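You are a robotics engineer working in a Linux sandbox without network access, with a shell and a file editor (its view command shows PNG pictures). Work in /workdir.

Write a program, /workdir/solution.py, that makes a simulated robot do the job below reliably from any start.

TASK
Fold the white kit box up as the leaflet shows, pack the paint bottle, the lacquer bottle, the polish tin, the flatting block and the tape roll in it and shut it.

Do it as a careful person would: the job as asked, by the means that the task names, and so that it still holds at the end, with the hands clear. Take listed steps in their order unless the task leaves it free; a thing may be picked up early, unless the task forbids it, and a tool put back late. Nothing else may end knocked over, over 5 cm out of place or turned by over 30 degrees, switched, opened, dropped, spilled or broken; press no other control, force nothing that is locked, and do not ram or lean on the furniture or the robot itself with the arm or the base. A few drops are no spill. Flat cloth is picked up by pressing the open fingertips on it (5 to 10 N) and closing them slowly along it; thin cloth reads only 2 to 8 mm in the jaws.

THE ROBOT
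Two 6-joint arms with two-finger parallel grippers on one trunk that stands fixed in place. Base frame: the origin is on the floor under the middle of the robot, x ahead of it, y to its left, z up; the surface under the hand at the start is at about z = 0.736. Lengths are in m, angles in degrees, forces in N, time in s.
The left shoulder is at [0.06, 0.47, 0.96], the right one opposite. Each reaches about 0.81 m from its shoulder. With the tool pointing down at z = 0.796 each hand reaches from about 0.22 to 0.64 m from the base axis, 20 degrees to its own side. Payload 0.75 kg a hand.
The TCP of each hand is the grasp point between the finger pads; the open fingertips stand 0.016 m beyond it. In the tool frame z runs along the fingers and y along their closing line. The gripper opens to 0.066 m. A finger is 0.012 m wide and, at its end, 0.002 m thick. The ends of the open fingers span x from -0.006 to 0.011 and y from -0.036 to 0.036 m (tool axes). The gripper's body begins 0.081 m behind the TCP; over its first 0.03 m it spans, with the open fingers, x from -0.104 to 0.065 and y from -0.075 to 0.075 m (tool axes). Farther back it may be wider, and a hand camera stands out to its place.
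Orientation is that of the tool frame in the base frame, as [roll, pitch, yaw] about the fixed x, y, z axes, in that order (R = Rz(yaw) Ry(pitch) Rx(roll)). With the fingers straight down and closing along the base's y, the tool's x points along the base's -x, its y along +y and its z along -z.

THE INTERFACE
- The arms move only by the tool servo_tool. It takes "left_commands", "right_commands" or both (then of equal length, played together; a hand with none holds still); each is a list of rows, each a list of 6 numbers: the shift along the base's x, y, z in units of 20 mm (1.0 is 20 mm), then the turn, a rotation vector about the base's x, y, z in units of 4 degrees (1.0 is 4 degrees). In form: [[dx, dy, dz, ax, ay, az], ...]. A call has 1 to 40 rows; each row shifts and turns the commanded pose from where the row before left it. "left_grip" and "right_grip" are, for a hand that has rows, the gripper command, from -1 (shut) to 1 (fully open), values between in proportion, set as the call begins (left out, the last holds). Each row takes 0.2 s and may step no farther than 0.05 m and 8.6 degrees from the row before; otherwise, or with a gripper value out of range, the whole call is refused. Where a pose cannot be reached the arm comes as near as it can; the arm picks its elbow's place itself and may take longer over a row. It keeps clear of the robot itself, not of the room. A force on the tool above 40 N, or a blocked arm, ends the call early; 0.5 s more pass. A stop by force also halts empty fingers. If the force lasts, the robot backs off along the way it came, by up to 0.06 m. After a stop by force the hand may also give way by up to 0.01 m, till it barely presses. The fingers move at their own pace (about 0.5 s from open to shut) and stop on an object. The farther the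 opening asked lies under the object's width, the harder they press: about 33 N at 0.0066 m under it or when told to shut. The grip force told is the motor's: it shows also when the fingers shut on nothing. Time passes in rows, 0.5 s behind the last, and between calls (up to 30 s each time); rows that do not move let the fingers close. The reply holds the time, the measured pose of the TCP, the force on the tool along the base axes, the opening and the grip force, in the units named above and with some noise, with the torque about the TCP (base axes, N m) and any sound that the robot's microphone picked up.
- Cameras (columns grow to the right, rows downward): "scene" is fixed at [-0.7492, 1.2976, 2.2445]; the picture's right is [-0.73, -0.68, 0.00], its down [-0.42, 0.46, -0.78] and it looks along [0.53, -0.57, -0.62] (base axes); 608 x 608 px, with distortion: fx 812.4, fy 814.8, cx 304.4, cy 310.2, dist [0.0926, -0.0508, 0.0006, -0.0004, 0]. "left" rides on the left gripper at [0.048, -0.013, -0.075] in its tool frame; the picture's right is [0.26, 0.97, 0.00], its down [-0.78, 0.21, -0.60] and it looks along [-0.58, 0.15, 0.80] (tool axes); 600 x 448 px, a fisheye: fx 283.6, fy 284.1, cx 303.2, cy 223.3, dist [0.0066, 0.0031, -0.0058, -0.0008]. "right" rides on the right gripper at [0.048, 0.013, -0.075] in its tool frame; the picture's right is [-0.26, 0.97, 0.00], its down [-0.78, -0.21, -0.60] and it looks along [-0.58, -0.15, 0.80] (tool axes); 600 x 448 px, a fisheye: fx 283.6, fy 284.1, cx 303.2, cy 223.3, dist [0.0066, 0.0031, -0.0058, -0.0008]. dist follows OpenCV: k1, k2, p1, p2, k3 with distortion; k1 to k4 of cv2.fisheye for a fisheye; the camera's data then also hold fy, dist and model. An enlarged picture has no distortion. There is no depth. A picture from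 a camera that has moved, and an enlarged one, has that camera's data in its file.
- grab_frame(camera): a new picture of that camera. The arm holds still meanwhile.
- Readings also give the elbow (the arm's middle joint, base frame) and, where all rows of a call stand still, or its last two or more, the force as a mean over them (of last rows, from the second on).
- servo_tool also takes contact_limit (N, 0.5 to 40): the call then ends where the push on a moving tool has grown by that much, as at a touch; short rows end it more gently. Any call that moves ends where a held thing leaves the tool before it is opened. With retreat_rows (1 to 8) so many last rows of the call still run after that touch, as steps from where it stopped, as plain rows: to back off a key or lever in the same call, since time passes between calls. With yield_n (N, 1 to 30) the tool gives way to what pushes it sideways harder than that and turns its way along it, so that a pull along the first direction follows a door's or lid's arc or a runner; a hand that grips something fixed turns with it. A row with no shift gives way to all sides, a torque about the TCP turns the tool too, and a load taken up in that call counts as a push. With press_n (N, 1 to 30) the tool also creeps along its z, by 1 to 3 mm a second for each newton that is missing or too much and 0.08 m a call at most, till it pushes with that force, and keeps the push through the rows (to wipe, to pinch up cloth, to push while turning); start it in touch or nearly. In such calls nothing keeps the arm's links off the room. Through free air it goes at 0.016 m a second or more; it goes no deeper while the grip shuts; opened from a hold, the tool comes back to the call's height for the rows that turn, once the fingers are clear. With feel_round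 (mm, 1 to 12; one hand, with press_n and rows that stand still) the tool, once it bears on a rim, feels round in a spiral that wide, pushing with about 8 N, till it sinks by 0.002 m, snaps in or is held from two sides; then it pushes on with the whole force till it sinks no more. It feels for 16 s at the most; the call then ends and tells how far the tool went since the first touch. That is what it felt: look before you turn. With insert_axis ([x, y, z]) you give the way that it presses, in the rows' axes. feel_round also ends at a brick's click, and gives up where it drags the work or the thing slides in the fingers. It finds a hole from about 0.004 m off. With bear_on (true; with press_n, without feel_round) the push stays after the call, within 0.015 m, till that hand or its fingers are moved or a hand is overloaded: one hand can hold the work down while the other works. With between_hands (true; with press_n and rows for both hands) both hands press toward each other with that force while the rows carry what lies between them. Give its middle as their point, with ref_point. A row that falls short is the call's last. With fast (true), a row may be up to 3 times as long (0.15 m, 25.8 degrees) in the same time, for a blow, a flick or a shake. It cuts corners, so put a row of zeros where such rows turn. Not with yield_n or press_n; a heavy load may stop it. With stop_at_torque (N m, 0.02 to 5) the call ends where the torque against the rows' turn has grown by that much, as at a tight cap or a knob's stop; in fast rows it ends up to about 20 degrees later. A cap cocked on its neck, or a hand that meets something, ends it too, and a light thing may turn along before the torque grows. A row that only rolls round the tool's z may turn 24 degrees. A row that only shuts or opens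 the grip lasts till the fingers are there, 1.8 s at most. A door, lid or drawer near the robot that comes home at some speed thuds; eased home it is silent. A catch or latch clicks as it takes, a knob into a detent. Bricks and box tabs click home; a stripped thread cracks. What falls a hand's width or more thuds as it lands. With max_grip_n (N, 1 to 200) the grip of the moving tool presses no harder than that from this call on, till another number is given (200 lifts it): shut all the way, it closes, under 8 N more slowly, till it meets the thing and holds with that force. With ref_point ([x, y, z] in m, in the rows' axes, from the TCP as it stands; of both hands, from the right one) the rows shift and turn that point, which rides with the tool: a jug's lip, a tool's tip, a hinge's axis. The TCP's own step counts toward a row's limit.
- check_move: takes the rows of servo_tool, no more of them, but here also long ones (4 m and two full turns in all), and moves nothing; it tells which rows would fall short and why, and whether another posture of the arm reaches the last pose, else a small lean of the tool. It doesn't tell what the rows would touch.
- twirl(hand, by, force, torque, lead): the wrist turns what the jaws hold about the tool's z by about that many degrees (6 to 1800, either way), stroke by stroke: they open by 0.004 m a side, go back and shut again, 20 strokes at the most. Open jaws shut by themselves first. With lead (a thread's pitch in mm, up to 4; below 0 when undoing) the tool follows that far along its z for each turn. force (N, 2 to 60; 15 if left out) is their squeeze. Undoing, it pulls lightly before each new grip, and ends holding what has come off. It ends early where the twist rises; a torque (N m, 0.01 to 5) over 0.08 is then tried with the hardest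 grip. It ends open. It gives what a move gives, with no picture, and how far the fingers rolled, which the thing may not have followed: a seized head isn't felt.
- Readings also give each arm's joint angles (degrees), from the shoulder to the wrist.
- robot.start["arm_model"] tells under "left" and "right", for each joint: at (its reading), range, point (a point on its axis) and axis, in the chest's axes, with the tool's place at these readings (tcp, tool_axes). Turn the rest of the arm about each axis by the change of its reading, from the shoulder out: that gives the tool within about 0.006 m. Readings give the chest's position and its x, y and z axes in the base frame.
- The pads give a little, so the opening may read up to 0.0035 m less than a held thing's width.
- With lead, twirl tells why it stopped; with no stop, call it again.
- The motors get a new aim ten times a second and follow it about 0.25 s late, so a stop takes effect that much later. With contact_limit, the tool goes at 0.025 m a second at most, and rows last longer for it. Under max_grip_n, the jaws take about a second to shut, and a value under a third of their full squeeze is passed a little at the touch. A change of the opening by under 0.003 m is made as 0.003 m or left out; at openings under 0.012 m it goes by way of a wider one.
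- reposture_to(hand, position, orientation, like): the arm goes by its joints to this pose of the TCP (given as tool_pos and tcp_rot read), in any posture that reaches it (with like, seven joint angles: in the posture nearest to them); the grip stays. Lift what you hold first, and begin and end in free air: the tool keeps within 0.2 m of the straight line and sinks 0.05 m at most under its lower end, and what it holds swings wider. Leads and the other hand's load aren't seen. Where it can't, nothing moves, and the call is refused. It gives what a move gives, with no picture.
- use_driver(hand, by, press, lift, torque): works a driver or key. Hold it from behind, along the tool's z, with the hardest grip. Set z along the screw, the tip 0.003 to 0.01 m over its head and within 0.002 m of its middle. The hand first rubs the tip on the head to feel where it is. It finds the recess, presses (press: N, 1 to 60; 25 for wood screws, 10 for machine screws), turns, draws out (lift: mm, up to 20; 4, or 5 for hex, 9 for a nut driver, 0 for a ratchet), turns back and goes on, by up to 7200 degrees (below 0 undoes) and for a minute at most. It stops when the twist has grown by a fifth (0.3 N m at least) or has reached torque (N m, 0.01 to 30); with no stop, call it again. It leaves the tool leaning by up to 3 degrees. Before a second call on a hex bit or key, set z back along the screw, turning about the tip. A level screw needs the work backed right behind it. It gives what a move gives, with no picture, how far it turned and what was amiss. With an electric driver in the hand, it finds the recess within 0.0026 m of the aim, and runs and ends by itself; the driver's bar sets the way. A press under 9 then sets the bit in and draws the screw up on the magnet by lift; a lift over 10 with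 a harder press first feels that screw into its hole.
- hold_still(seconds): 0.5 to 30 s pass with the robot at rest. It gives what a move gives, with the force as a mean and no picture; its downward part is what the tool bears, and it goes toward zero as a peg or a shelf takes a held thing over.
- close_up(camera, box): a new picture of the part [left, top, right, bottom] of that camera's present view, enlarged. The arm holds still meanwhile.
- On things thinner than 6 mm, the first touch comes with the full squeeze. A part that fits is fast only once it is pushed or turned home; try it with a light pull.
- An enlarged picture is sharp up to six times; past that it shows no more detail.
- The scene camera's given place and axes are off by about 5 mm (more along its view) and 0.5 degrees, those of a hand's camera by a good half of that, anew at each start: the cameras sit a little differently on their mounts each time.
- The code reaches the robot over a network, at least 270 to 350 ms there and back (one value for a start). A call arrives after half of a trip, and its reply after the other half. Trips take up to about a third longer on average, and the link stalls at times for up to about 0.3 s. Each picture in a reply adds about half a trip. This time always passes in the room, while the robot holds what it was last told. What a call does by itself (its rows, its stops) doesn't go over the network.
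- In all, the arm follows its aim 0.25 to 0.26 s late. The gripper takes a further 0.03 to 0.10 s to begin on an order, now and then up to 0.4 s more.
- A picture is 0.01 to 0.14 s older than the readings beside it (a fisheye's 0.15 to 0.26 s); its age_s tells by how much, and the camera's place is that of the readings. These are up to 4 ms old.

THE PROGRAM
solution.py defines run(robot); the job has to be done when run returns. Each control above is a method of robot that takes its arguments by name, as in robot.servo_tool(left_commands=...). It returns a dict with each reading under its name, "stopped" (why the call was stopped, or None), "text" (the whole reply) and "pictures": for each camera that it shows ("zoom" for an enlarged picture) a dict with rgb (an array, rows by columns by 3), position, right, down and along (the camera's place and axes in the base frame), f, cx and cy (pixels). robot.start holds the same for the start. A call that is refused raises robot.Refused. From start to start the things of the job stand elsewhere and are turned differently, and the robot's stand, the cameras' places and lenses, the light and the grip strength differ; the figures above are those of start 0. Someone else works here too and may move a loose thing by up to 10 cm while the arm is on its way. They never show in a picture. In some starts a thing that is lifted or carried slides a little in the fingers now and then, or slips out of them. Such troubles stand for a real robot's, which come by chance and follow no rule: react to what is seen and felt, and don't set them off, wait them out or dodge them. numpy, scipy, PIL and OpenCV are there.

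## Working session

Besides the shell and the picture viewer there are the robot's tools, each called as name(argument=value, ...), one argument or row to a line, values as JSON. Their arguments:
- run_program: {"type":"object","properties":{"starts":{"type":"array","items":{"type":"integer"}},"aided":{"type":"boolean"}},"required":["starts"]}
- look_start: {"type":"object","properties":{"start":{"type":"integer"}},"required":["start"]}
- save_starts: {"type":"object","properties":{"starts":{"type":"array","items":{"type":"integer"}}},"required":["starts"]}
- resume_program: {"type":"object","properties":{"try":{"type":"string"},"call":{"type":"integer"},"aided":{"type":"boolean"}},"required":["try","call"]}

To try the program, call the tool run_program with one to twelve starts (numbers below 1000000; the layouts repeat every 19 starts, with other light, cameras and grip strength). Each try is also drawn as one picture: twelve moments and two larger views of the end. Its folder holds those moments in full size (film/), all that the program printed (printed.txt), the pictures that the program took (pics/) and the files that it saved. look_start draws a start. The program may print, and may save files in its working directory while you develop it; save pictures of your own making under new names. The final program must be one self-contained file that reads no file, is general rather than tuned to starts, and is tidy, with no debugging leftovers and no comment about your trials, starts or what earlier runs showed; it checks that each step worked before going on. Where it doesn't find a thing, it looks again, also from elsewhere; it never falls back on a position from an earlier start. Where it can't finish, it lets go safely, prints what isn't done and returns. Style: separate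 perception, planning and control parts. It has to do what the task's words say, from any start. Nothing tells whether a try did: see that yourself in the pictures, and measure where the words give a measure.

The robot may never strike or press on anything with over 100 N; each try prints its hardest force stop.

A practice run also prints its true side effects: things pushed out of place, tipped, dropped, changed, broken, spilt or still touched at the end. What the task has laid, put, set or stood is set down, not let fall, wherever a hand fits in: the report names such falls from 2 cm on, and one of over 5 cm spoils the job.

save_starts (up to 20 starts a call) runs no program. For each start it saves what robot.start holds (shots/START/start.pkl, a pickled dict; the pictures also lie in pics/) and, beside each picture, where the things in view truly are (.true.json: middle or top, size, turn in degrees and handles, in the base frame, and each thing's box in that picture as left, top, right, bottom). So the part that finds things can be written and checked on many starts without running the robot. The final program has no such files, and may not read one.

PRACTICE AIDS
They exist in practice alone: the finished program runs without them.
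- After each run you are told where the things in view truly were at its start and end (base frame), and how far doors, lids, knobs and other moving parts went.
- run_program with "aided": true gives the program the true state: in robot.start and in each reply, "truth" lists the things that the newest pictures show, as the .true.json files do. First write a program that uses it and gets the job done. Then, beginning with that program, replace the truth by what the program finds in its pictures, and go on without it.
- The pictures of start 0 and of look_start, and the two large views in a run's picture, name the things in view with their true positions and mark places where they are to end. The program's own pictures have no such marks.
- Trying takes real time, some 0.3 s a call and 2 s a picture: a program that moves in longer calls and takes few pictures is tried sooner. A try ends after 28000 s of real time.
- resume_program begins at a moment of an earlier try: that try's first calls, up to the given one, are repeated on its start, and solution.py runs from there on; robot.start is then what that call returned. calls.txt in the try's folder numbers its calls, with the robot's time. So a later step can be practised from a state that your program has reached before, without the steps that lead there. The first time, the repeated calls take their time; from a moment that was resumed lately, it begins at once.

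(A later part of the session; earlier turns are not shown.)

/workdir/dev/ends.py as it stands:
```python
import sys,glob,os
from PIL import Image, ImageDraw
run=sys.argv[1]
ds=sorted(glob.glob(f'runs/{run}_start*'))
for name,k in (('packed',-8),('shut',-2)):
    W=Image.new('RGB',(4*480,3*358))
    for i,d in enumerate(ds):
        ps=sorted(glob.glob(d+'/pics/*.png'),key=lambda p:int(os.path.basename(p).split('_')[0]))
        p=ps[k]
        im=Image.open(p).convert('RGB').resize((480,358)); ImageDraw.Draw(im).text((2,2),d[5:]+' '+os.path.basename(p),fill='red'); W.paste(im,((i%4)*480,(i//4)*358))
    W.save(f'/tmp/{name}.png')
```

run_program(
  starts=[125,126,127,128,129,130,131,132,133,134,135,136],
)

```text
start 125: the program ran to its end; ended at 1180 s after 555 calls; force stops 0; side effects: none; picture: runs/119_start125/film.png
truly, at the start (base frame, m): white kit box middle [0.401, -0.042, 0.743], turned -19.0 degrees; paint bottle middle [0.304, -0.329, 0.753], turned -17.0 degrees; white kit box inside top [0.402, -0.041, 0.745], turned -19.0 degrees; lacquer bottle middle [0.379, -0.398, 0.753], turned -180.0 degrees; polish tin middle [0.533, -0.254, 0.752], turned 166.0 degrees; flatting block middle [0.344, 0.332, 0.752], turned -81.0 degrees; tape roll middle [0.641, 0.282, 0.751], turned 14.0 degrees; white kit box right front ear middle [0.481, -0.188, 0.743], turned to -0.0 degrees (shut 90.0, open 0.0); white kit box inner wall middle [0.347, -0.203, 0.743], turned to -0.0 degrees (shut 90.0, open 0.0); white kit box wall top middle [0.356, -0.176, 0.743], turned to -0.0 degrees (shut 90.0, open 0.0); white kit box front wall middle [0.365, -0.149, 0.743], turned to -0.0 degrees (shut 90.0, open 0.0); white kit box right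 side middle [0.517, -0.081, 0.743], turned to 0.0 degrees (shut 90.0, open 0.0); white kit box left back ear middle [0.321, 0.103, 0.743], turned to 0.0 degrees (shut 90.0, open 0.0); white kit box left side middle [0.285, -0.003, 0.743], turned to 0.0 degrees (shut 90.0, open 0.0); white kit box left lid wing middle [0.366, 0.204, 0.743], turned to 0.0 degrees (shut 90.0, open 0.0); white kit box back wall middle [0.437, 0.064, 0.743], turned to -0.0 degrees (shut 90.0, open 0.0)
truly, at the end (base frame, m): white kit box wall top middle [0.412, -0.134, 0.794], turned to 87.3 degrees (shut 90.0, open 0.0); white kit box front wall middle [0.412, -0.137, 0.769], turned to 89.4 degrees (shut 90.0, open 0.0); white kit box inner wall middle [0.412, -0.13, 0.769], turned to 91.9 degrees (shut 90.0, open 0.0); white kit box lid flap middle [0.412, -0.125, 0.773], turned to 87.2 degrees (shut 90.0, open 0.0); white kit box lid middle [0.413, -0.043, 0.794], turned to 92.4 degrees (shut 90.0, open 0.0); white kit box left side middle [0.316, -0.05, 0.769], turned to 89.3 degrees (shut 90.0, open 0.0); white kit box back wall middle [0.413, 0.037, 0.769], turned to 87.5 degrees (shut 90.0, open 0.0); white kit box right side middle [0.509, -0.05, 0.769], turned to 89.3 degrees (shut 90.0, open 0.0)
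truly, parts that move: white kit box right front ear turns from 90 (shut) to 0 (open) degrees: -0 at the start, -14.5 to 150 on the way, 89.6 at the end; white kit box inner wall turns from 90 (shut) to 0 (open) degrees: -0 at the start, -0 to 122.6 on the way, 91.9 at the end; white kit box wall top turns from 90 (shut) to 0 (open) degrees: -0 at the start, -0 to 90.6 on the way, 87.3 at the end; white kit box front wall turns from 90 (shut) to 0 (open) degrees: -0 at the start, -0 to 92.3 on the way, 89.4 at the end; white kit box right side turns from 90 (shut) to 0 (open) degrees: 0 at the start, 0 to 141.6 on the way, 89.3 at the end; white kit box left back ear turns from 90 (shut) to 0 (open) degrees: 0 at the start, -8.6 to 149.2 on the way, 89.5 at the end; white kit box left side turns from 90 (shut) to 0 (open) degrees: 0 at the start, 0 to 143.6 on the way, 89.3 at the end; white kit box left lid wing turns from 90 (shut) to 0 (open) degrees: 0 at the start, 0 to 159.9 on the way, 94.8 at the end
The box is folded, packed and shut.

start 126: the program ran to its end; ended at 1154 s after 520 calls; force stops 1, the hardest at 40 N; side effects: none; picture: runs/119_start126/film.png
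truly, at the start (base frame, m): white kit box middle [0.418, -0.044, 0.746], turned -10.0 degrees; paint bottle middle [0.29, -0.341, 0.756], turned 27.0 degrees; white kit box inside top [0.419, -0.043, 0.748], turned -10.0 degrees; lacquer bottle middle [0.363, -0.437, 0.756], turned 12.0 degrees; polish tin middle [0.503, -0.291, 0.755], turned -26.0 degrees; flatting block middle [0.389, 0.406, 0.755], turned 123.0 degrees; tape roll middle [0.569, 0.44, 0.754], turned 59.0 degrees; white kit box left back ear middle [0.318, 0.087, 0.746], turned to 0.0 degrees (shut 90.0, open 0.0); white kit box inner wall middle [0.388, -0.211, 0.746], turned to -0.0 degrees (shut 90.0, open 0.0); white kit box left lid wing middle [0.348, 0.195, 0.746], turned to 0.0 degrees (shut 90.0, open 0.0); white kit box wall top middle [0.393, -0.183, 0.746], turned to -0.0 degrees (shut 90.0, open 0.0); white kit box right front ear middle [0.518, -0.177, 0.746], turned to -0.0 degrees (shut 90.0, open 0.0); white kit box back wall middle [0.438, 0.066, 0.746], turned to -0.0 degrees (shut 90.0, open 0.0); white kit box front wall middle [0.398, -0.155, 0.746], turned to -0.0 degrees (shut 90.0, open 0.0); white kit box lid middle [0.458, 0.171, 0.746], turned to 0.0 degrees (shut 90.0, open 0.0); white kit box left side middle [0.298, -0.022, 0.746], turned to 0.0 degrees (shut 90.0, open 0.0)
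truly, at the end (base frame, m): white kit box wall top middle [0.411, -0.134, 0.797], turned to 93.0 degrees (shut 90.0, open 0.0); white kit box front wall middle [0.411, -0.138, 0.772], turned to 89.5 degrees (shut 90.0, open 0.0); white kit box inner wall middle [0.411, -0.13, 0.772], turned to 86.2 degrees (shut 90.0, open 0.0); white kit box left side middle [0.314, -0.051, 0.772], turned to 89.6 degrees (shut 90.0, open 0.0); white kit box lid middle [0.411, -0.044, 0.795], turned to 94.1 degrees (shut 90.0, open 0.0); white kit box left lid wing middle [0.321, -0.046, 0.775], turned to 95.6 degrees (shut 90.0, open 0.0); white kit box back wall middle [0.411, 0.037, 0.772], turned to 87.7 degrees (shut 90.0, open 0.0); white kit box right side middle [0.507, -0.051, 0.772], turned to 89.6 degrees (shut 90.0, open 0.0)
truly, parts that move: white kit box left back ear turns from 90 (shut) to 0 (open) degrees: 0 at the start, -11 to 147.4 on the way, 89.5 at the end; white kit box inner wall turns from 90 (shut) to 0 (open) degrees: -0 at the start, -0 to 98.9 on the way, 86.2 at the end; white kit box left lid wing turns from 90 (shut) to 0 (open) degrees: 0 at the start, 0 to 161 on the way, 95.6 at the end; white kit box wall top turns from 90 (shut) to 0 (open) degrees: -0 at the start, -0 to 97.6 on the way, 93 at the end; white kit box right front ear turns from 90 (shut) to 0 (open) degrees: -0 at the start, -21.1 to 150.7 on the way, 89.6 at the end; white kit box back wall turns from 90 (shut) to 0 (open) degrees: -0 at the start, -0.8 to 90.5 on the way, 87.7 at the end; white kit box front wall turns from 90 (shut) to 0 (open) degrees: -0 at the start, -0 to 91.2 on the way, 89.5 at the end; white kit box lid turns from 90 (shut) to 0 (open) degrees: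 0 at the start, -2.3 to 94.1 on the way, 94.1 at the end
The box is folded, packed and shut.

start 127: the program ran to its end; ended at 1152 s after 504 calls; force stops 0; side effects: none; picture: runs/119_start127/film.png
truly, at the start (base frame, m): white kit box middle [0.381, 0.006, 0.732], turned -22.0 degrees; paint bottle middle [0.308, -0.235, 0.741], turned 68.0 degrees; white kit box inside top [0.382, 0.008, 0.733], turned -22.0 degrees; lacquer bottle middle [0.244, -0.38, 0.741], turned -127.0 degrees; polish tin middle [0.326, -0.368, 0.74], turned 167.0 degrees; flatting block middle [0.429, 0.537, 0.74], turned 176.0 degrees; tape roll middle [0.505, 0.441, 0.739], turned -167.0 degrees; white kit box right front ear middle [0.453, -0.143, 0.732], turned to -0.0 degrees (shut 90.0, open 0.0); white kit box wall top middle [0.329, -0.125, 0.732], turned to -0.0 degrees (shut 90.0, open 0.0); white kit box inner wall middle [0.319, -0.151, 0.732], turned to -0.0 degrees (shut 90.0, open 0.0); white kit box front wall middle [0.34, -0.098, 0.732], turned to -0.0 degrees (shut 90.0, open 0.0); white kit box right side middle [0.495, -0.038, 0.732], turned to 0.0 degrees (shut 90.0, open 0.0); white kit box left back ear middle [0.309, 0.155, 0.732], turned to 0.0 degrees (shut 90.0, open 0.0); white kit box left front ear middle [0.226, -0.053, 0.732], turned to -0.0 degrees (shut 90.0, open 0.0); white kit box back wall middle [0.422, 0.111, 0.732], turned to -0.0 degrees (shut 90.0, open 0.0); white kit box left side middle [0.267, 0.051, 0.732], turned to 0.0 degrees (shut 90.0, open 0.0)
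truly, at the end (base frame, m): white kit box middle [0.426, -0.045, 0.732], turned 1.0 degrees; white kit box wall top middle [0.427, -0.128, 0.783], turned to 87.5 degrees (shut 90.0, open 0.0); white kit box front wall middle [0.427, -0.131, 0.758], turned to 89.4 degrees (shut 90.0, open 0.0); white kit box inner wall middle [0.427, -0.124, 0.758], turned to 91.7 degrees (shut 90.0, open 0.0); white kit box lid flap middle [0.427, -0.12, 0.763], turned to 87.4 degrees (shut 90.0, open 0.0); white kit box left side middle [0.329, -0.046, 0.758], turned to 89.2 degrees (shut 90.0, open 0.0); white kit box lid middle [0.426, -0.037, 0.783], turned to 92.2 degrees (shut 90.0, open 0.0); white kit box back wall middle [0.425, 0.043, 0.758], turned to 87.5 degrees (shut 90.0, open 0.0); white kit box right side middle [0.523, -0.043, 0.758], turned to 89.3 degrees (shut 90.0, open 0.0)
truly, parts that move: white kit box right front ear turns from 90 (shut) to 0 (open) degrees: -0 at the start, -12.2 to 151.3 on the way, 89.6 at the end; white kit box wall top turns from 90 (shut) to 0 (open) degrees: -0 at the start, -0 to 90.6 on the way, 87.5 at the end; white kit box inner wall turns from 90 (shut) to 0 (open) degrees: -0 at the start, -0 to 122.4 on the way, 91.7 at the end; white kit box front wall turns from 90 (shut) to 0 (open) degrees: -0 at the start, -0 to 91.9 on the way, 89.4 at the end; white kit box right side turns from 90 (shut) to 0 (open) degrees: 0 at the start, 0 to 140.5 on the way, 89.3 at the end; white kit box left back ear turns from 90 (shut) to 0 (open) degrees: 0 at the start, -7.5 to 147.4 on the way, 89.5 at the end; white kit box left front ear turns from 90 (shut) to 0 (open) degrees: -0 at the start, -19 to 148.6 on the way, 89.6 at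 the end; white kit box back wall turns from 90 (shut) to 0 (open) degrees: -0 at the start, -0.7 to 90.5 on the way, 87.5 at the end
The box is folded, packed and shut.

start 128: the program ran to its end; ended at 1236 s after 545 calls; force stops 1, the hardest at 40 N; side effects: none; picture: runs/119_start128/film.png
truly, at the start (base frame, m): white kit box middle [0.466, -0.007, 0.739], turned 3.0 degrees; paint bottle middle [0.321, -0.262, 0.749], turned 102.0 degrees; white kit box inside top [0.466, -0.005, 0.741], turned 3.0 degrees; lacquer bottle middle [0.519, -0.316, 0.749], turned 152.0 degrees; polish tin middle [0.425, -0.308, 0.748], turned -71.0 degrees; flatting block middle [0.542, 0.494, 0.748], turned -17.0 degrees; tape roll middle [0.327, 0.301, 0.747], turned -45.0 degrees; white kit box inner wall middle [0.475, -0.176, 0.739], turned to -0.0 degrees (shut 90.0, open 0.0); white kit box wall top middle [0.473, -0.148, 0.739], turned to -0.0 degrees (shut 90.0, open 0.0); white kit box left front ear middle [0.35, -0.125, 0.739], turned to -0.0 degrees (shut 90.0, open 0.0); white kit box front wall middle [0.472, -0.119, 0.739], turned to -0.0 degrees (shut 90.0, open 0.0); white kit box right front ear middle [0.594, -0.113, 0.739], turned to -0.0 degrees (shut 90.0, open 0.0); white kit box left side middle [0.344, -0.013, 0.739], turned to 0.0 degrees (shut 90.0, open 0.0); white kit box left back ear middle [0.339, 0.099, 0.739], turned to 0.0 degrees (shut 90.0, open 0.0); white kit box left lid wing middle [0.344, 0.21, 0.739], turned to 0.0 degrees (shut 90.0, open 0.0); white kit box right side middle [0.588, -0.001, 0.739], turned to 0.0 degrees (shut 90.0, open 0.0)
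truly, at the end (base frame, m): white kit box wall top middle [0.42, -0.133, 0.791], turned to 89.5 degrees (shut 90.0, open 0.0); white kit box front wall middle [0.42, -0.137, 0.765], turned to 89.4 degrees (shut 90.0, open 0.0); white kit box inner wall middle [0.42, -0.13, 0.765], turned to 89.7 degrees (shut 90.0, open 0.0); white kit box lid flap middle [0.42, -0.125, 0.768], turned to 86.9 degrees (shut 90.0, open 0.0); white kit box left side middle [0.324, -0.049, 0.765], turned to 89.3 degrees (shut 90.0, open 0.0); white kit box lid middle [0.421, -0.043, 0.79], turned to 92.8 degrees (shut 90.0, open 0.0); white kit box back wall middle [0.422, 0.038, 0.765], turned to 87.6 degrees (shut 90.0, open 0.0); white kit box right side middle [0.517, -0.051, 0.765], turned to 89.5 degrees (shut 90.0, open 0.0)
truly, parts that move: white kit box inner wall turns from 90 (shut) to 0 (open) degrees: -0 at the start, -0 to 121.4 on the way, 89.7 at the end; white kit box wall top turns from 90 (shut) to 0 (open) degrees: -0 at the start, -0 to 92.7 on the way, 89.5 at the end; white kit box left front ear turns from 90 (shut) to 0 (open) degrees: -0 at the start, -19.6 to 151.4 on the way, 89.6 at the end; white kit box front wall turns from 90 (shut) to 0 (open) degrees: -0 at the start, -0 to 91.9 on the way, 89.4 at the end; white kit box right front ear turns from 90 (shut) to 0 (open) degrees: -0 at the start, -14 to 149.5 on the way, 89.6 at the end; white kit box left side turns from 90 (shut) to 0 (open) degrees: 0 at the start, 0 to 143.1 on the way, 89.3 at the end; white kit box left back ear turns from 90 (shut) to 0 (open) degrees: 0 at the start, -7.8 to 148 on the way, 89.5 at the end; white kit box left lid wing turns from 90 (shut) to 0 (open) degrees: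 0 at the start, 0 to 160.8 on the way, 95.3 at the end
The box is folded, packed and shut.

start 129: the program ran to its end; ended at 1128 s after 506 calls; force stops 0; side effects: none; picture: runs/119_start129/film.png
truly, at the start (base frame, m): white kit box middle [0.473, -0.014, 0.732], turned 9.0 degrees; paint bottle middle [0.373, -0.342, 0.742], turned -122.0 degrees; white kit box inside top [0.473, -0.012, 0.734], turned 9.0 degrees; lacquer bottle middle [0.519, -0.406, 0.742], turned 169.0 degrees; polish tin middle [0.575, -0.271, 0.741], turned -45.0 degrees; flatting block middle [0.482, 0.398, 0.741], turned 123.0 degrees; tape roll middle [0.593, 0.423, 0.74], turned 48.0 degrees; white kit box left lid wing middle [0.329, 0.189, 0.732], turned to 0.0 degrees (shut 90.0, open 0.0); white kit box back wall middle [0.456, 0.097, 0.732], turned to -0.0 degrees (shut 90.0, open 0.0); white kit box lid middle [0.44, 0.203, 0.732], turned to -0.0 degrees (shut 90.0, open 0.0); white kit box left back ear middle [0.336, 0.078, 0.732], turned to 0.0 degrees (shut 90.0, open 0.0); white kit box lid flap middle [0.425, 0.304, 0.732], turned to 0.0 degrees (shut 90.0, open 0.0); white kit box left side middle [0.353, -0.032, 0.732], turned to 0.0 degrees (shut 90.0, open 0.0); white kit box right lid wing middle [0.55, 0.223, 0.732], turned to 0.0 degrees (shut 90.0, open 0.0); white kit box right back ear middle [0.577, 0.115, 0.732], turned to 0.0 degrees (shut 90.0, open 0.0); white kit box left front ear middle [0.37, -0.143, 0.732], turned to -0.0 degrees (shut 90.0, open 0.0)
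truly, at the end (base frame, m): white kit box middle [0.402, -0.055, 0.732], turned 1.0 degrees; white kit box wall top middle [0.403, -0.139, 0.783], turned to 93.2 degrees (shut 90.0, open 0.0); white kit box front wall middle [0.403, -0.142, 0.758], turned to 89.5 degrees (shut 90.0, open 0.0); white kit box inner wall middle [0.403, -0.135, 0.758], turned to 86.0 degrees (shut 90.0, open 0.0); white kit box lid flap middle [0.403, -0.13, 0.762], turned to 87.4 degrees (shut 90.0, open 0.0); white kit box lid middle [0.402, -0.048, 0.783], turned to 92.3 degrees (shut 90.0, open 0.0); white kit box left side middle [0.305, -0.056, 0.758], turned to 89.6 degrees (shut 90.0, open 0.0); white kit box back wall middle [0.401, 0.033, 0.758], turned to 87.5 degrees (shut 90.0, open 0.0); white kit box right lid wing middle [0.492, -0.05, 0.764], turned to 94.4 degrees (shut 90.0, open 0.0); white kit box right side middle [0.499, -0.054, 0.758], turned to 89.6 degrees (shut 90.0, open 0.0)
truly, parts that move: white kit box left lid wing turns from 90 (shut) to 0 (open) degrees: 0 at the start, -0.8 to 162.5 on the way, 96.3 at the end; white kit box back wall turns from 90 (shut) to 0 (open) degrees: -0 at the start, -0.1 to 90.5 on the way, 87.5 at the end; white kit box lid turns from 90 (shut) to 0 (open) degrees: -0 at the start, -2.3 to 92.3 on the way, 92.3 at the end; white kit box left back ear turns from 90 (shut) to 0 (open) degrees: 0 at the start, -9.6 to 148.7 on the way, 89.4 at the end; white kit box lid flap turns from 90 (shut) to 0 (open) degrees: 0 at the start, 0 to 94.2 on the way, 87.4 at the end; white kit box left side turns from 90 (shut) to 0 (open) degrees: 0 at the start, 0 to 144.2 on the way, 89.6 at the end; white kit box right lid wing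 turns from 90 (shut) to 0 (open) degrees: 0 at the start, 0 to 159.4 on the way, 94.4 at the end; white kit box right back ear turns from 90 (shut) to 0 (open) degrees: 0 at the start, -0.8 to 147.3 on the way, 89.4 at the end
The box is folded, packed and shut.

start 130: the program ran to its end; ended at 1186 s after 500 calls; force stops 0; side effects: none; picture: runs/119_start130/film.png
truly, at the start (base frame, m): white kit box middle [0.398, -0.078, 0.749], turned 4.0 degrees; paint bottle middle [0.287, -0.369, 0.759], turned 46.0 degrees; white kit box inside top [0.398, -0.077, 0.751], turned 4.0 degrees; lacquer bottle middle [0.503, -0.492, 0.759], turned 74.0 degrees; polish tin middle [0.462, -0.375, 0.758], turned -38.0 degrees; flatting block middle [0.439, 0.389, 0.758], turned 148.0 degrees; tape roll middle [0.611, 0.254, 0.757], turned 39.0 degrees; white kit box back wall middle [0.391, 0.034, 0.749], turned to -0.0 degrees (shut 90.0, open 0.0); white kit box lid middle [0.384, 0.141, 0.749], turned to -0.0 degrees (shut 90.0, open 0.0); white kit box left back ear middle [0.269, 0.025, 0.749], turned to 0.0 degrees (shut 90.0, open 0.0); white kit box left lid wing middle [0.272, 0.136, 0.749], turned to 0.0 degrees (shut 90.0, open 0.0); white kit box right lid wing middle [0.495, 0.151, 0.749], turned to 0.0 degrees (shut 90.0, open 0.0); white kit box right back ear middle [0.513, 0.041, 0.749], turned to 0.0 degrees (shut 90.0, open 0.0); white kit box lid flap middle [0.377, 0.243, 0.749], turned to 0.0 degrees (shut 90.0, open 0.0); white kit box left side middle [0.276, -0.086, 0.749], turned to 0.0 degrees (shut 90.0, open 0.0); white kit box inner wall middle [0.41, -0.247, 0.749], turned to -0.0 degrees (shut 90.0, open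 0.0)
truly, at the end (base frame, m): white kit box middle [0.399, -0.052, 0.749], turned 0.0 degrees; white kit box wall top middle [0.399, -0.135, 0.8], turned to 85.9 degrees (shut 90.0, open 0.0); white kit box front wall middle [0.399, -0.139, 0.775], turned to 89.4 degrees (shut 90.0, open 0.0); white kit box inner wall middle [0.399, -0.132, 0.776], turned to 93.2 degrees (shut 90.0, open 0.0); white kit box lid flap middle [0.399, -0.127, 0.778], turned to 87.0 degrees (shut 90.0, open 0.0); white kit box lid middle [0.399, -0.045, 0.8], turned to 92.8 degrees (shut 90.0, open 0.0); white kit box left side middle [0.302, -0.052, 0.775], turned to 89.3 degrees (shut 90.0, open 0.0); white kit box back wall middle [0.399, 0.036, 0.775], turned to 87.6 degrees (shut 90.0, open 0.0); white kit box right side middle [0.496, -0.052, 0.775], turned to 89.3 degrees (shut 90.0, open 0.0); leaflet middle [0.742, -0.198, 0.88], turned -114.0 degrees
truly, parts that move: white kit box back wall turns from 90 (shut) to 0 (open) degrees: -0 at the start, -0.3 to 90.5 on the way, 87.6 at the end; white kit box lid turns from 90 (shut) to 0 (open) degrees: -0 at the start, -1.2 to 92.8 on the way, 92.8 at the end; white kit box left back ear turns from 90 (shut) to 0 (open) degrees: 0 at the start, -9.2 to 148.6 on the way, 89.6 at the end; white kit box left lid wing turns from 90 (shut) to 0 (open) degrees: 0 at the start, 0 to 162.8 on the way, 96.6 at the end; white kit box right lid wing turns from 90 (shut) to 0 (open) degrees: 0 at the start, 0 to 161 on the way, 95.5 at the end; white kit box right back ear turns from 90 (shut) to 0 (open) degrees: 0 at the start, -0.9 to 148.1 on the way, 89.5 at the end; white kit box lid flap turns from 90 (shut) to 0 (open) degrees: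 0 at the start, 0 to 94.1 on the way, 87 at the end; white kit box left side turns from 90 (shut) to 0 (open) degrees: 0 at the start, 0 to 144 on the way, 89.3 at the end
The box is folded, packed and shut.

start 131: the program ran to its end; ended at 1204 s after 534 calls; force stops 0; side effects: none; picture: runs/119_start131/film.png
truly, at the start (base frame, m): white kit box middle [0.484, -0.065, 0.742], turned -13.0 degrees; paint bottle middle [0.361, -0.506, 0.751], turned -32.0 degrees; white kit box inside top [0.485, -0.064, 0.743], turned -13.0 degrees; lacquer bottle middle [0.32, -0.287, 0.751], turned 47.0 degrees; polish tin middle [0.479, -0.453, 0.75], turned 72.0 degrees; flatting block middle [0.462, 0.358, 0.75], turned -39.0 degrees; tape roll middle [0.638, 0.331, 0.749], turned -56.0 degrees; white kit box left back ear middle [0.391, 0.071, 0.742], turned to 0.0 degrees (shut 90.0, open 0.0); white kit box left side middle [0.365, -0.038, 0.742], turned to 0.0 degrees (shut 90.0, open 0.0); white kit box left lid wing middle [0.426, 0.177, 0.742], turned to 0.0 degrees (shut 90.0, open 0.0); white kit box back wall middle [0.51, 0.044, 0.742], turned to -0.0 degrees (shut 90.0, open 0.0); white kit box left front ear middle [0.34, -0.147, 0.742], turned to -0.0 degrees (shut 90.0, open 0.0); white kit box inner wall middle [0.446, -0.231, 0.742], turned to -0.0 degrees (shut 90.0, open 0.0); white kit box wall top middle [0.452, -0.203, 0.742], turned to -0.0 degrees (shut 90.0, open 0.0); white kit box front wall middle [0.459, -0.175, 0.742], turned to -0.0 degrees (shut 90.0, open 0.0); white kit box lid middle [0.534, 0.148, 0.742], turned to 0.0 degrees (shut 90.0, open 0.0)
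truly, at the end (base frame, m): white kit box middle [0.402, -0.056, 0.742], turned -2.0 degrees; white kit box wall top middle [0.4, -0.139, 0.793], turned to 83.3 degrees (shut 90.0, open 0.0); white kit box front wall middle [0.4, -0.143, 0.768], turned to 89.5 degrees (shut 90.0, open 0.0); white kit box inner wall middle [0.4, -0.135, 0.769], turned to 95.8 degrees (shut 90.0, open 0.0); white kit box lid flap middle [0.4, -0.131, 0.771], turned to 87.0 degrees (shut 90.0, open 0.0); white kit box lid middle [0.402, -0.049, 0.793], turned to 92.7 degrees (shut 90.0, open 0.0); white kit box left side middle [0.305, -0.053, 0.768], turned to 89.3 degrees (shut 90.0, open 0.0); white kit box left lid wing middle [0.312, -0.049, 0.773], turned to 93.3 degrees (shut 90.0, open 0.0); white kit box back wall middle [0.405, 0.032, 0.768], turned to 87.6 degrees (shut 90.0, open 0.0); white kit box right side middle [0.499, -0.058, 0.768], turned to 89.3 degrees (shut 90.0, open 0.0); leaflet middle [0.774, -0.207, 0.873], turned -100.0 degrees
truly, parts that move: white kit box left back ear turns from 90 (shut) to 0 (open) degrees: 0 at the start, -7.8 to 146.2 on the way, 89.6 at the end; white kit box left side turns from 90 (shut) to 0 (open) degrees: 0 at the start, 0 to 143.3 on the way, 89.3 at the end; white kit box left lid wing turns from 90 (shut) to 0 (open) degrees: 0 at the start, 0 to 157.4 on the way, 93.3 at the end; white kit box back wall turns from 90 (shut) to 0 (open) degrees: -0 at the start, -0.3 to 90.5 on the way, 87.6 at the end; white kit box left front ear turns from 90 (shut) to 0 (open) degrees: -0 at the start, -20 to 150.4 on the way, 89.6 at the end; white kit box inner wall turns from 90 (shut) to 0 (open) degrees: -0 at the start,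 -0 to 120.7 on the way, 95.8 at the end; white kit box wall top turns from 90 (shut) to 0 (open) degrees: -0 at the start, -0 to 85.7 on the way, 83.3 at the end; white kit box front wall turns from 90 (shut) to 0 (open) degrees: -0 at the start, -0 to 92.2 on the way, 89.5 at the end
The box is folded, packed and shut.

start 132: the program ran to its end; ended at 1186 s after 527 calls; force stops 0; side effects: none; picture: runs/119_start132/film.png
truly, at the start (base frame, m): white kit box middle [0.437, -0.071, 0.738], turned 21.0 degrees; paint bottle middle [0.352, -0.311, 0.748], turned -90.0 degrees; white kit box inside top [0.436, -0.07, 0.74], turned 21.0 degrees; lacquer bottle middle [0.406, -0.423, 0.748], turned -58.0 degrees; polish tin middle [0.583, -0.498, 0.747], turned -75.0 degrees; flatting block middle [0.515, 0.483, 0.747], turned 91.0 degrees; tape roll middle [0.422, 0.408, 0.746], turned -64.0 degrees; white kit box inner wall middle [0.497, -0.23, 0.738], turned to -0.0 degrees (shut 90.0, open 0.0); white kit box left front ear middle [0.362, -0.22, 0.738], turned to -0.0 degrees (shut 90.0, open 0.0); white kit box wall top middle [0.487, -0.203, 0.738], turned to -0.0 degrees (shut 90.0, open 0.0); white kit box front wall middle [0.476, -0.176, 0.738], turned to -0.0 degrees (shut 90.0, open 0.0); white kit box left lid wing middle [0.253, 0.097, 0.738], turned to 0.0 degrees (shut 90.0, open 0.0); white kit box left side middle [0.322, -0.115, 0.738], turned to 0.0 degrees (shut 90.0, open 0.0); white kit box left back ear middle [0.283, -0.01, 0.738], turned to 0.0 degrees (shut 90.0, open 0.0); white kit box lid middle [0.359, 0.134, 0.738], turned to -0.0 degrees (shut 90.0, open 0.0); white kit box right front ear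 middle [0.591, -0.133, 0.738], turned to -0.0 degrees (shut 90.0, open 0.0)
truly, at the end (base frame, m): white kit box wall top middle [0.402, -0.134, 0.79], turned to 84.8 degrees (shut 90.0, open 0.0); white kit box front wall middle [0.402, -0.138, 0.764], turned to 89.5 degrees (shut 90.0, open 0.0); white kit box inner wall middle [0.402, -0.131, 0.765], turned to 94.3 degrees (shut 90.0, open 0.0); white kit box lid middle [0.401, -0.044, 0.788], turned to 93.2 degrees (shut 90.0, open 0.0); white kit box left side middle [0.304, -0.052, 0.764], turned to 89.4 degrees (shut 90.0, open 0.0); white kit box back wall middle [0.4, 0.037, 0.764], turned to 87.6 degrees (shut 90.0, open 0.0); white kit box right side middle [0.498, -0.05, 0.764], turned to 89.4 degrees (shut 90.0, open 0.0)
truly, parts that move: white kit box inner wall turns from 90 (shut) to 0 (open) degrees: -0 at the start, -0 to 121.8 on the way, 94.3 at the end; white kit box left front ear turns from 90 (shut) to 0 (open) degrees: -0 at the start, -21.5 to 150.1 on the way, 89.6 at the end; white kit box wall top turns from 90 (shut) to 0 (open) degrees: -0 at the start, -0 to 86.9 on the way, 84.8 at the end; white kit box front wall turns from 90 (shut) to 0 (open) degrees: -0 at the start, -0 to 91.4 on the way, 89.5 at the end; white kit box left lid wing turns from 90 (shut) to 0 (open) degrees: 0 at the start, -0.9 to 158 on the way, 93.7 at the end; white kit box left side turns from 90 (shut) to 0 (open) degrees: 0 at the start, 0 to 143.8 on the way, 89.4 at the end; white kit box left back ear turns from 90 (shut) to 0 (open) degrees: 0 at the start, -8.7 to 145.9 on the way, 89.6 at the end; white kit box lid turns from 90 (shut) to 0 (open) degrees: -0 at the start, -2.1 to 93.2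 on the way, 93.2 at the end
pack the tape roll: stopped in row 27 (left hand): the held thing left the tool; the commanded pose is now the measured one
The box is folded, packed and shut.

start 133: the program ran to its end; ended at 1148 s after 506 calls; force stops 1, the hardest at 40 N; side effects: none; picture: runs/119_start133/film.png
truly, at the start (base frame, m): white kit box middle [0.404, -0.024, 0.739], turned -7.0 degrees; paint bottle middle [0.253, -0.343, 0.748], turned 104.0 degrees; white kit box inside top [0.404, -0.022, 0.74], turned -7.0 degrees; lacquer bottle middle [0.412, -0.33, 0.748], turned -64.0 degrees; polish tin middle [0.555, -0.292, 0.747], turned 45.0 degrees; flatting block middle [0.302, 0.375, 0.747], turned -122.0 degrees; tape roll middle [0.514, 0.416, 0.746], turned -108.0 degrees; white kit box inner wall middle [0.383, -0.192, 0.739], turned to -0.0 degrees (shut 90.0, open 0.0); white kit box wall top middle [0.387, -0.164, 0.739], turned to -0.0 degrees (shut 90.0, open 0.0); white kit box left back ear middle [0.297, 0.102, 0.739], turned to 0.0 degrees (shut 90.0, open 0.0); white kit box front wall middle [0.39, -0.135, 0.739], turned to -0.0 degrees (shut 90.0, open 0.0); white kit box back wall middle [0.418, 0.088, 0.739], turned to -0.0 degrees (shut 90.0, open 0.0); white kit box left lid wing middle [0.321, 0.211, 0.739], turned to 0.0 degrees (shut 90.0, open 0.0); white kit box left front ear middle [0.269, -0.12, 0.739], turned to -0.0 degrees (shut 90.0, open 0.0); white kit box lid middle [0.431, 0.194, 0.739], turned to 0.0 degrees (shut 90.0, open 0.0); white kit box left side middle [0.283, -0.009, 0.739], turned to 0.0 degrees (shut 90.0, open 0.0)
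truly, at the end (base frame, m): white kit box wall top middle [0.403, -0.134, 0.79], turned to 90.5 degrees (shut 90.0, open 0.0); white kit box front wall middle [0.403, -0.137, 0.764], turned to 89.4 degrees (shut 90.0, open 0.0); white kit box inner wall middle [0.403, -0.13, 0.764], turned to 88.7 degrees (shut 90.0, open 0.0); white kit box lid flap middle [0.403, -0.125, 0.769], turned to 87.2 degrees (shut 90.0, open 0.0); white kit box lid middle [0.404, -0.043, 0.79], turned to 92.4 degrees (shut 90.0, open 0.0); white kit box left side middle [0.307, -0.05, 0.764], turned to 89.3 degrees (shut 90.0, open 0.0); white kit box back wall middle [0.404, 0.038, 0.764], turned to 87.5 degrees (shut 90.0, open 0.0); white kit box right side middle [0.501, -0.051, 0.764], turned to 89.3 degrees (shut 90.0, open 0.0); leaflet middle [0.756, 0.15, 0.87], turned -80.0 degrees
truly, parts that move: white kit box inner wall turns from 90 (shut) to 0 (open) degrees: -0 at the start, -0 to 122 on the way, 88.7 at the end; white kit box wall top turns from 90 (shut) to 0 (open) degrees: -0 at the start, -0 to 94 on the way, 90.5 at the end; white kit box left back ear turns from 90 (shut) to 0 (open) degrees: 0 at the start, -8.4 to 148 on the way, 89.4 at the end; white kit box front wall turns from 90 (shut) to 0 (open) degrees: -0 at the start, -0 to 92.3 on the way, 89.4 at the end; white kit box back wall turns from 90 (shut) to 0 (open) degrees: -0 at the start, -0.2 to 90.5 on the way, 87.5 at the end; white kit box left lid wing turns from 90 (shut) to 0 (open) degrees: 0 at the start, 0 to 158.8 on the way, 94.1 at the end; white kit box left front ear turns from 90 (shut) to 0 (open) degrees: -0 at the start, -20.8 to 150.6 on the way, 89.6 at the end; white kit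 box lid turns from 90 (shut) to 0 (open) degrees: 0 at the start, -1.7 to 92.4 on the way, 92.4 at the end
The box is folded, packed and shut.

start 134: the program ran to its end; ended at 1132 s after 485 calls; force stops 0; side effects: none; picture: runs/119_start134/film.png
truly, at the start (base frame, m): white kit box middle [0.43, -0.096, 0.746], turned 14.0 degrees; paint bottle middle [0.547, -0.428, 0.755], turned 160.0 degrees; white kit box inside top [0.43, -0.095, 0.747], turned 14.0 degrees; lacquer bottle middle [0.48, -0.359, 0.755], turned 2.0 degrees; polish tin middle [0.674, -0.299, 0.754], turned 50.0 degrees; flatting block middle [0.308, 0.335, 0.754], turned 126.0 degrees; tape roll middle [0.427, 0.452, 0.753], turned 109.0 degrees; white kit box lid middle [0.378, 0.117, 0.746], turned to 0.0 degrees (shut 90.0, open 0.0); white kit box left lid wing middle [0.269, 0.094, 0.746], turned to 0.0 degrees (shut 90.0, open 0.0); white kit box lid flap middle [0.354, 0.216, 0.746], turned to 0.0 degrees (shut 90.0, open 0.0); white kit box back wall middle [0.403, 0.013, 0.746], turned to -0.0 degrees (shut 90.0, open 0.0); white kit box left back ear middle [0.285, -0.016, 0.746], turned to 0.0 degrees (shut 90.0, open 0.0); white kit box right lid wing middle [0.486, 0.147, 0.746], turned to 0.0 degrees (shut 90.0, open 0.0); white kit box right back ear middle [0.522, 0.041, 0.746], turned to 0.0 degrees (shut 90.0, open 0.0); white kit box left front ear middle [0.338, -0.234, 0.746], turned to -0.0 degrees (shut 90.0, open 0.0); white kit box front wall middle [0.456, -0.205, 0.746], turned to -0.0 degrees (shut 90.0, open 0.0)
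truly, at the end (base frame, m): white kit box wall top middle [0.414, -0.141, 0.797], turned to 86.0 degrees (shut 90.0, open 0.0); white kit box front wall middle [0.414, -0.144, 0.771], turned to 89.4 degrees (shut 90.0, open 0.0); white kit box inner wall middle [0.414, -0.137, 0.772], turned to 93.2 degrees (shut 90.0, open 0.0); white kit box lid flap middle [0.415, -0.132, 0.776], turned to 87.3 degrees (shut 90.0, open 0.0); white kit box lid middle [0.415, -0.05, 0.797], turned to 92.4 degrees (shut 90.0, open 0.0); white kit box left side middle [0.318, -0.056, 0.771], turned to 89.2 degrees (shut 90.0, open 0.0); white kit box back wall middle [0.416, 0.031, 0.771], turned to 87.6 degrees (shut 90.0, open 0.0); white kit box right side middle [0.512, -0.058, 0.771], turned to 89.2 degrees (shut 90.0, open 0.0)
truly, parts that move: white kit box lid turns from 90 (shut) to 0 (open) degrees: 0 at the start, -0.7 to 92.4 on the way, 92.4 at the end; white kit box left lid wing turns from 90 (shut) to 0 (open) degrees: 0 at the start, 0 to 159 on the way, 94.3 at the end; white kit box lid flap turns from 90 (shut) to 0 (open) degrees: 0 at the start, 0 to 98.1 on the way, 87.3 at the end; white kit box back wall turns from 90 (shut) to 0 (open) degrees: -0 at the start, -0.2 to 90.5 on the way, 87.6 at the end; white kit box left back ear turns from 90 (shut) to 0 (open) degrees: 0 at the start, -7.5 to 147.5 on the way, 89.6 at the end; white kit box right lid wing turns from 90 (shut) to 0 (open) degrees: 0 at the start, 0 to 162.4 on the way, 96.2 at the end; white kit box right back ear turns from 90 (shut) to 0 (open) degrees: 0 at the start, -0.8 to 149.1 on the way, 89.5 at the end; white kit box left front ear turns from 90 (shut) to 0 (open) degrees: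 -0 at the start, -19.1 to 151 on the way, 89.6 at the end
The box is folded, packed and shut.

start 135: the program ran to its end; ended at 1312 s after 579 calls; force stops 0; side effects: none; picture: runs/119_start135/film.png
truly, at the start (base frame, m): white kit box middle [0.386, -0.033, 0.746], turned -21.0 degrees; paint bottle middle [0.328, -0.468, 0.756], turned 158.0 degrees; white kit box inside top [0.387, -0.032, 0.748], turned -21.0 degrees; lacquer bottle middle [0.255, -0.353, 0.756], turned 73.0 degrees; polish tin middle [0.405, -0.339, 0.755], turned -3.0 degrees; flatting block middle [0.379, 0.376, 0.755], turned -61.0 degrees; tape roll middle [0.379, 0.499, 0.754], turned -119.0 degrees; white kit box right front ear middle [0.461, -0.182, 0.746], turned to -0.0 degrees (shut 90.0, open 0.0); white kit box inner wall middle [0.327, -0.192, 0.746], turned to -0.0 degrees (shut 90.0, open 0.0); white kit box wall top middle [0.337, -0.166, 0.746], turned to -0.0 degrees (shut 90.0, open 0.0); white kit box front wall middle [0.347, -0.139, 0.746], turned to -0.0 degrees (shut 90.0, open 0.0); white kit box right side middle [0.501, -0.076, 0.746], turned to 0.0 degrees (shut 90.0, open 0.0); white kit box left back ear middle [0.311, 0.114, 0.746], turned to 0.0 degrees (shut 90.0, open 0.0); white kit box left lid wing middle [0.36, 0.214, 0.746], turned to 0.0 degrees (shut 90.0, open 0.0); white kit box back wall middle [0.426, 0.072, 0.746], turned to -0.0 degrees (shut 90.0, open 0.0); white kit box left side middle [0.272, 0.009, 0.746], turned to 0.0 degrees (shut 90.0, open 0.0)
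truly, at the end (base frame, m): white kit box wall top middle [0.4, -0.136, 0.797], turned to 92.4 degrees (shut 90.0, open 0.0); white kit box front wall middle [0.4, -0.139, 0.772], turned to 89.4 degrees (shut 90.0, open 0.0); white kit box inner wall middle [0.4, -0.132, 0.772], turned to 86.8 degrees (shut 90.0, open 0.0); white kit box lid flap middle [0.401, -0.127, 0.773], turned to 86.3 degrees (shut 90.0, open 0.0); white kit box lid middle [0.401, -0.045, 0.796], turned to 93.5 degrees (shut 90.0, open 0.0); white kit box left side middle [0.304, -0.052, 0.772], turned to 89.5 degrees (shut 90.0, open 0.0); white kit box left lid wing middle [0.31, -0.047, 0.776], turned to 93.9 degrees (shut 90.0, open 0.0); white kit box back wall middle [0.402, 0.035, 0.772], turned to 87.6 degrees (shut 90.0, open 0.0); white kit box right side middle [0.498, -0.053, 0.772], turned to 89.6 degrees (shut 90.0, open 0.0); parts box middle [0.677, -0.554, 0.805], turned -104.0 degrees
truly, parts that move: white kit box right front ear turns from 90 (shut) to 0 (open) degrees: -0 at the start, -12.7 to 151.1 on the way, 89.6 at the end; white kit box inner wall turns from 90 (shut) to 0 (open) degrees: -0 at the start, -0 to 108.8 on the way, 86.8 at the end; white kit box wall top turns from 90 (shut) to 0 (open) degrees: -0 at the start, -0 to 98.5 on the way, 92.4 at the end; white kit box front wall turns from 90 (shut) to 0 (open) degrees: -0 at the start, -0 to 92.3 on the way, 89.4 at the end; white kit box right side turns from 90 (shut) to 0 (open) degrees: 0 at the start, 0 to 140.7 on the way, 89.6 at the end; white kit box left back ear turns from 90 (shut) to 0 (open) degrees: 0 at the start, -7.8 to 150 on the way, 89.4 at the end; white kit box left lid wing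 turns from 90 (shut) to 0 (open) degrees: 0 at the start, 0 to 158.5 on the way, 93.9 at the end; white kit box back wall turns from 90 (shut) to 0 (open) degrees: -0 at the start, -0 to 90.5 on the way, 87.6 at the end
The box is folded, packed and shut.

start 136: the program ran to its end; ended at 1217 s after 517 calls; force stops 0; side effects: none; picture: runs/119_start136/film.png
truly, at the start (base frame, m): white kit box middle [0.446, 0.1, 0.743], turned -4.0 degrees; paint bottle middle [0.381, -0.228, 0.752], turned 158.0 degrees; white kit box inside top [0.446, 0.102, 0.744], turned -4.0 degrees; lacquer bottle middle [0.485, -0.271, 0.752], turned 11.0 degrees; polish tin middle [0.605, -0.165, 0.751], turned -48.0 degrees; flatting block middle [0.305, 0.55, 0.751], turned -27.0 degrees; tape roll middle [0.417, 0.528, 0.75], turned -5.0 degrees; white kit box left lid wing middle [0.348, 0.329, 0.743], turned to 0.0 degrees (shut 90.0, open 0.0); white kit box lid middle [0.459, 0.319, 0.743], turned to 0.0 degrees (shut 90.0, open 0.0); white kit box back wall middle [0.453, 0.212, 0.743], turned to -0.0 degrees (shut 90.0, open 0.0); white kit box left back ear middle [0.331, 0.219, 0.743], turned to 0.0 degrees (shut 90.0, open 0.0); white kit box lid flap middle [0.466, 0.421, 0.743], turned to 0.0 degrees (shut 90.0, open 0.0); white kit box left front ear middle [0.317, -0.005, 0.743], turned to -0.0 degrees (shut 90.0, open 0.0); white kit box right lid wing middle [0.571, 0.315, 0.743], turned to 0.0 degrees (shut 90.0, open 0.0); white kit box inner wall middle [0.435, -0.069, 0.743], turned to -0.0 degrees (shut 90.0, open 0.0); white kit box right back ear middle [0.574, 0.204, 0.743], turned to 0.0 degrees (shut 90.0, open 0.0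)
truly, at the end (base frame, m): white kit box middle [0.411, -0.047, 0.743], turned 1.0 degrees; white kit box wall top middle [0.412, -0.13, 0.794], turned to 86.3 degrees (shut 90.0, open 0.0); white kit box front wall middle [0.412, -0.134, 0.768], turned to 89.4 degrees (shut 90.0, open 0.0); white kit box inner wall middle [0.412, -0.127, 0.769], turned to 92.9 degrees (shut 90.0, open 0.0); white kit box lid flap middle [0.412, -0.122, 0.774], turned to 87.8 degrees (shut 90.0, open 0.0); white kit box lid middle [0.411, -0.04, 0.795], turned to 91.8 degrees (shut 90.0, open 0.0); white kit box left lid wing middle [0.322, -0.044, 0.775], turned to 97.9 degrees (shut 90.0, open 0.0); white kit box left side middle [0.315, -0.048, 0.768], turned to 89.2 degrees (shut 90.0, open 0.0); white kit box back wall middle [0.411, 0.041, 0.768], turned to 87.5 degrees (shut 90.0, open 0.0); white kit box right side middle [0.508, -0.046, 0.768], turned to 89.2 degrees (shut 90.0, open 0.0); leaflet middle [0.746, 0.305, 0.874], turned -98.0 degrees
truly, parts that move: white kit box left lid wing turns from 90 (shut) to 0 (open) degrees: 0 at the start, 0 to 165.1 on the way, 97.9 at the end; white kit box lid turns from 90 (shut) to 0 (open) degrees: 0 at the start, -2.1 to 91.8 on the way, 91.8 at the end; white kit box back wall turns from 90 (shut) to 0 (open) degrees: -0 at the start, -0.1 to 90.5 on the way, 87.5 at the end; white kit box left back ear turns from 90 (shut) to 0 (open) degrees: 0 at the start, -5.9 to 147.6 on the way, 89.5 at the end; white kit box lid flap turns from 90 (shut) to 0 (open) degrees: 0 at the start, 0 to 98.1 on the way, 87.8 at the end; white kit box left front ear turns from 90 (shut) to 0 (open) degrees: -0 at the start, -17.5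 to 150.5 on the way, 89.6 at the end; white kit box right lid wing turns from 90 (shut) to 0 (open) degrees: 0 at the start, 0 to 161 on the way, 95.5 at the end; white kit box inner wall turns from 90 (shut) to 0 (open) degrees: -0 at the start, -0 to 121.8 on the way, 92.9 at the end
The box is folded, packed and shut.
```

```bash
cd /workdir && python3 dev/ends.py 119; ls runs/119_start126/film | tail -4
```

```text
08_626s.png
09_864s.png
10_1017s.png
11_1154s.png
```

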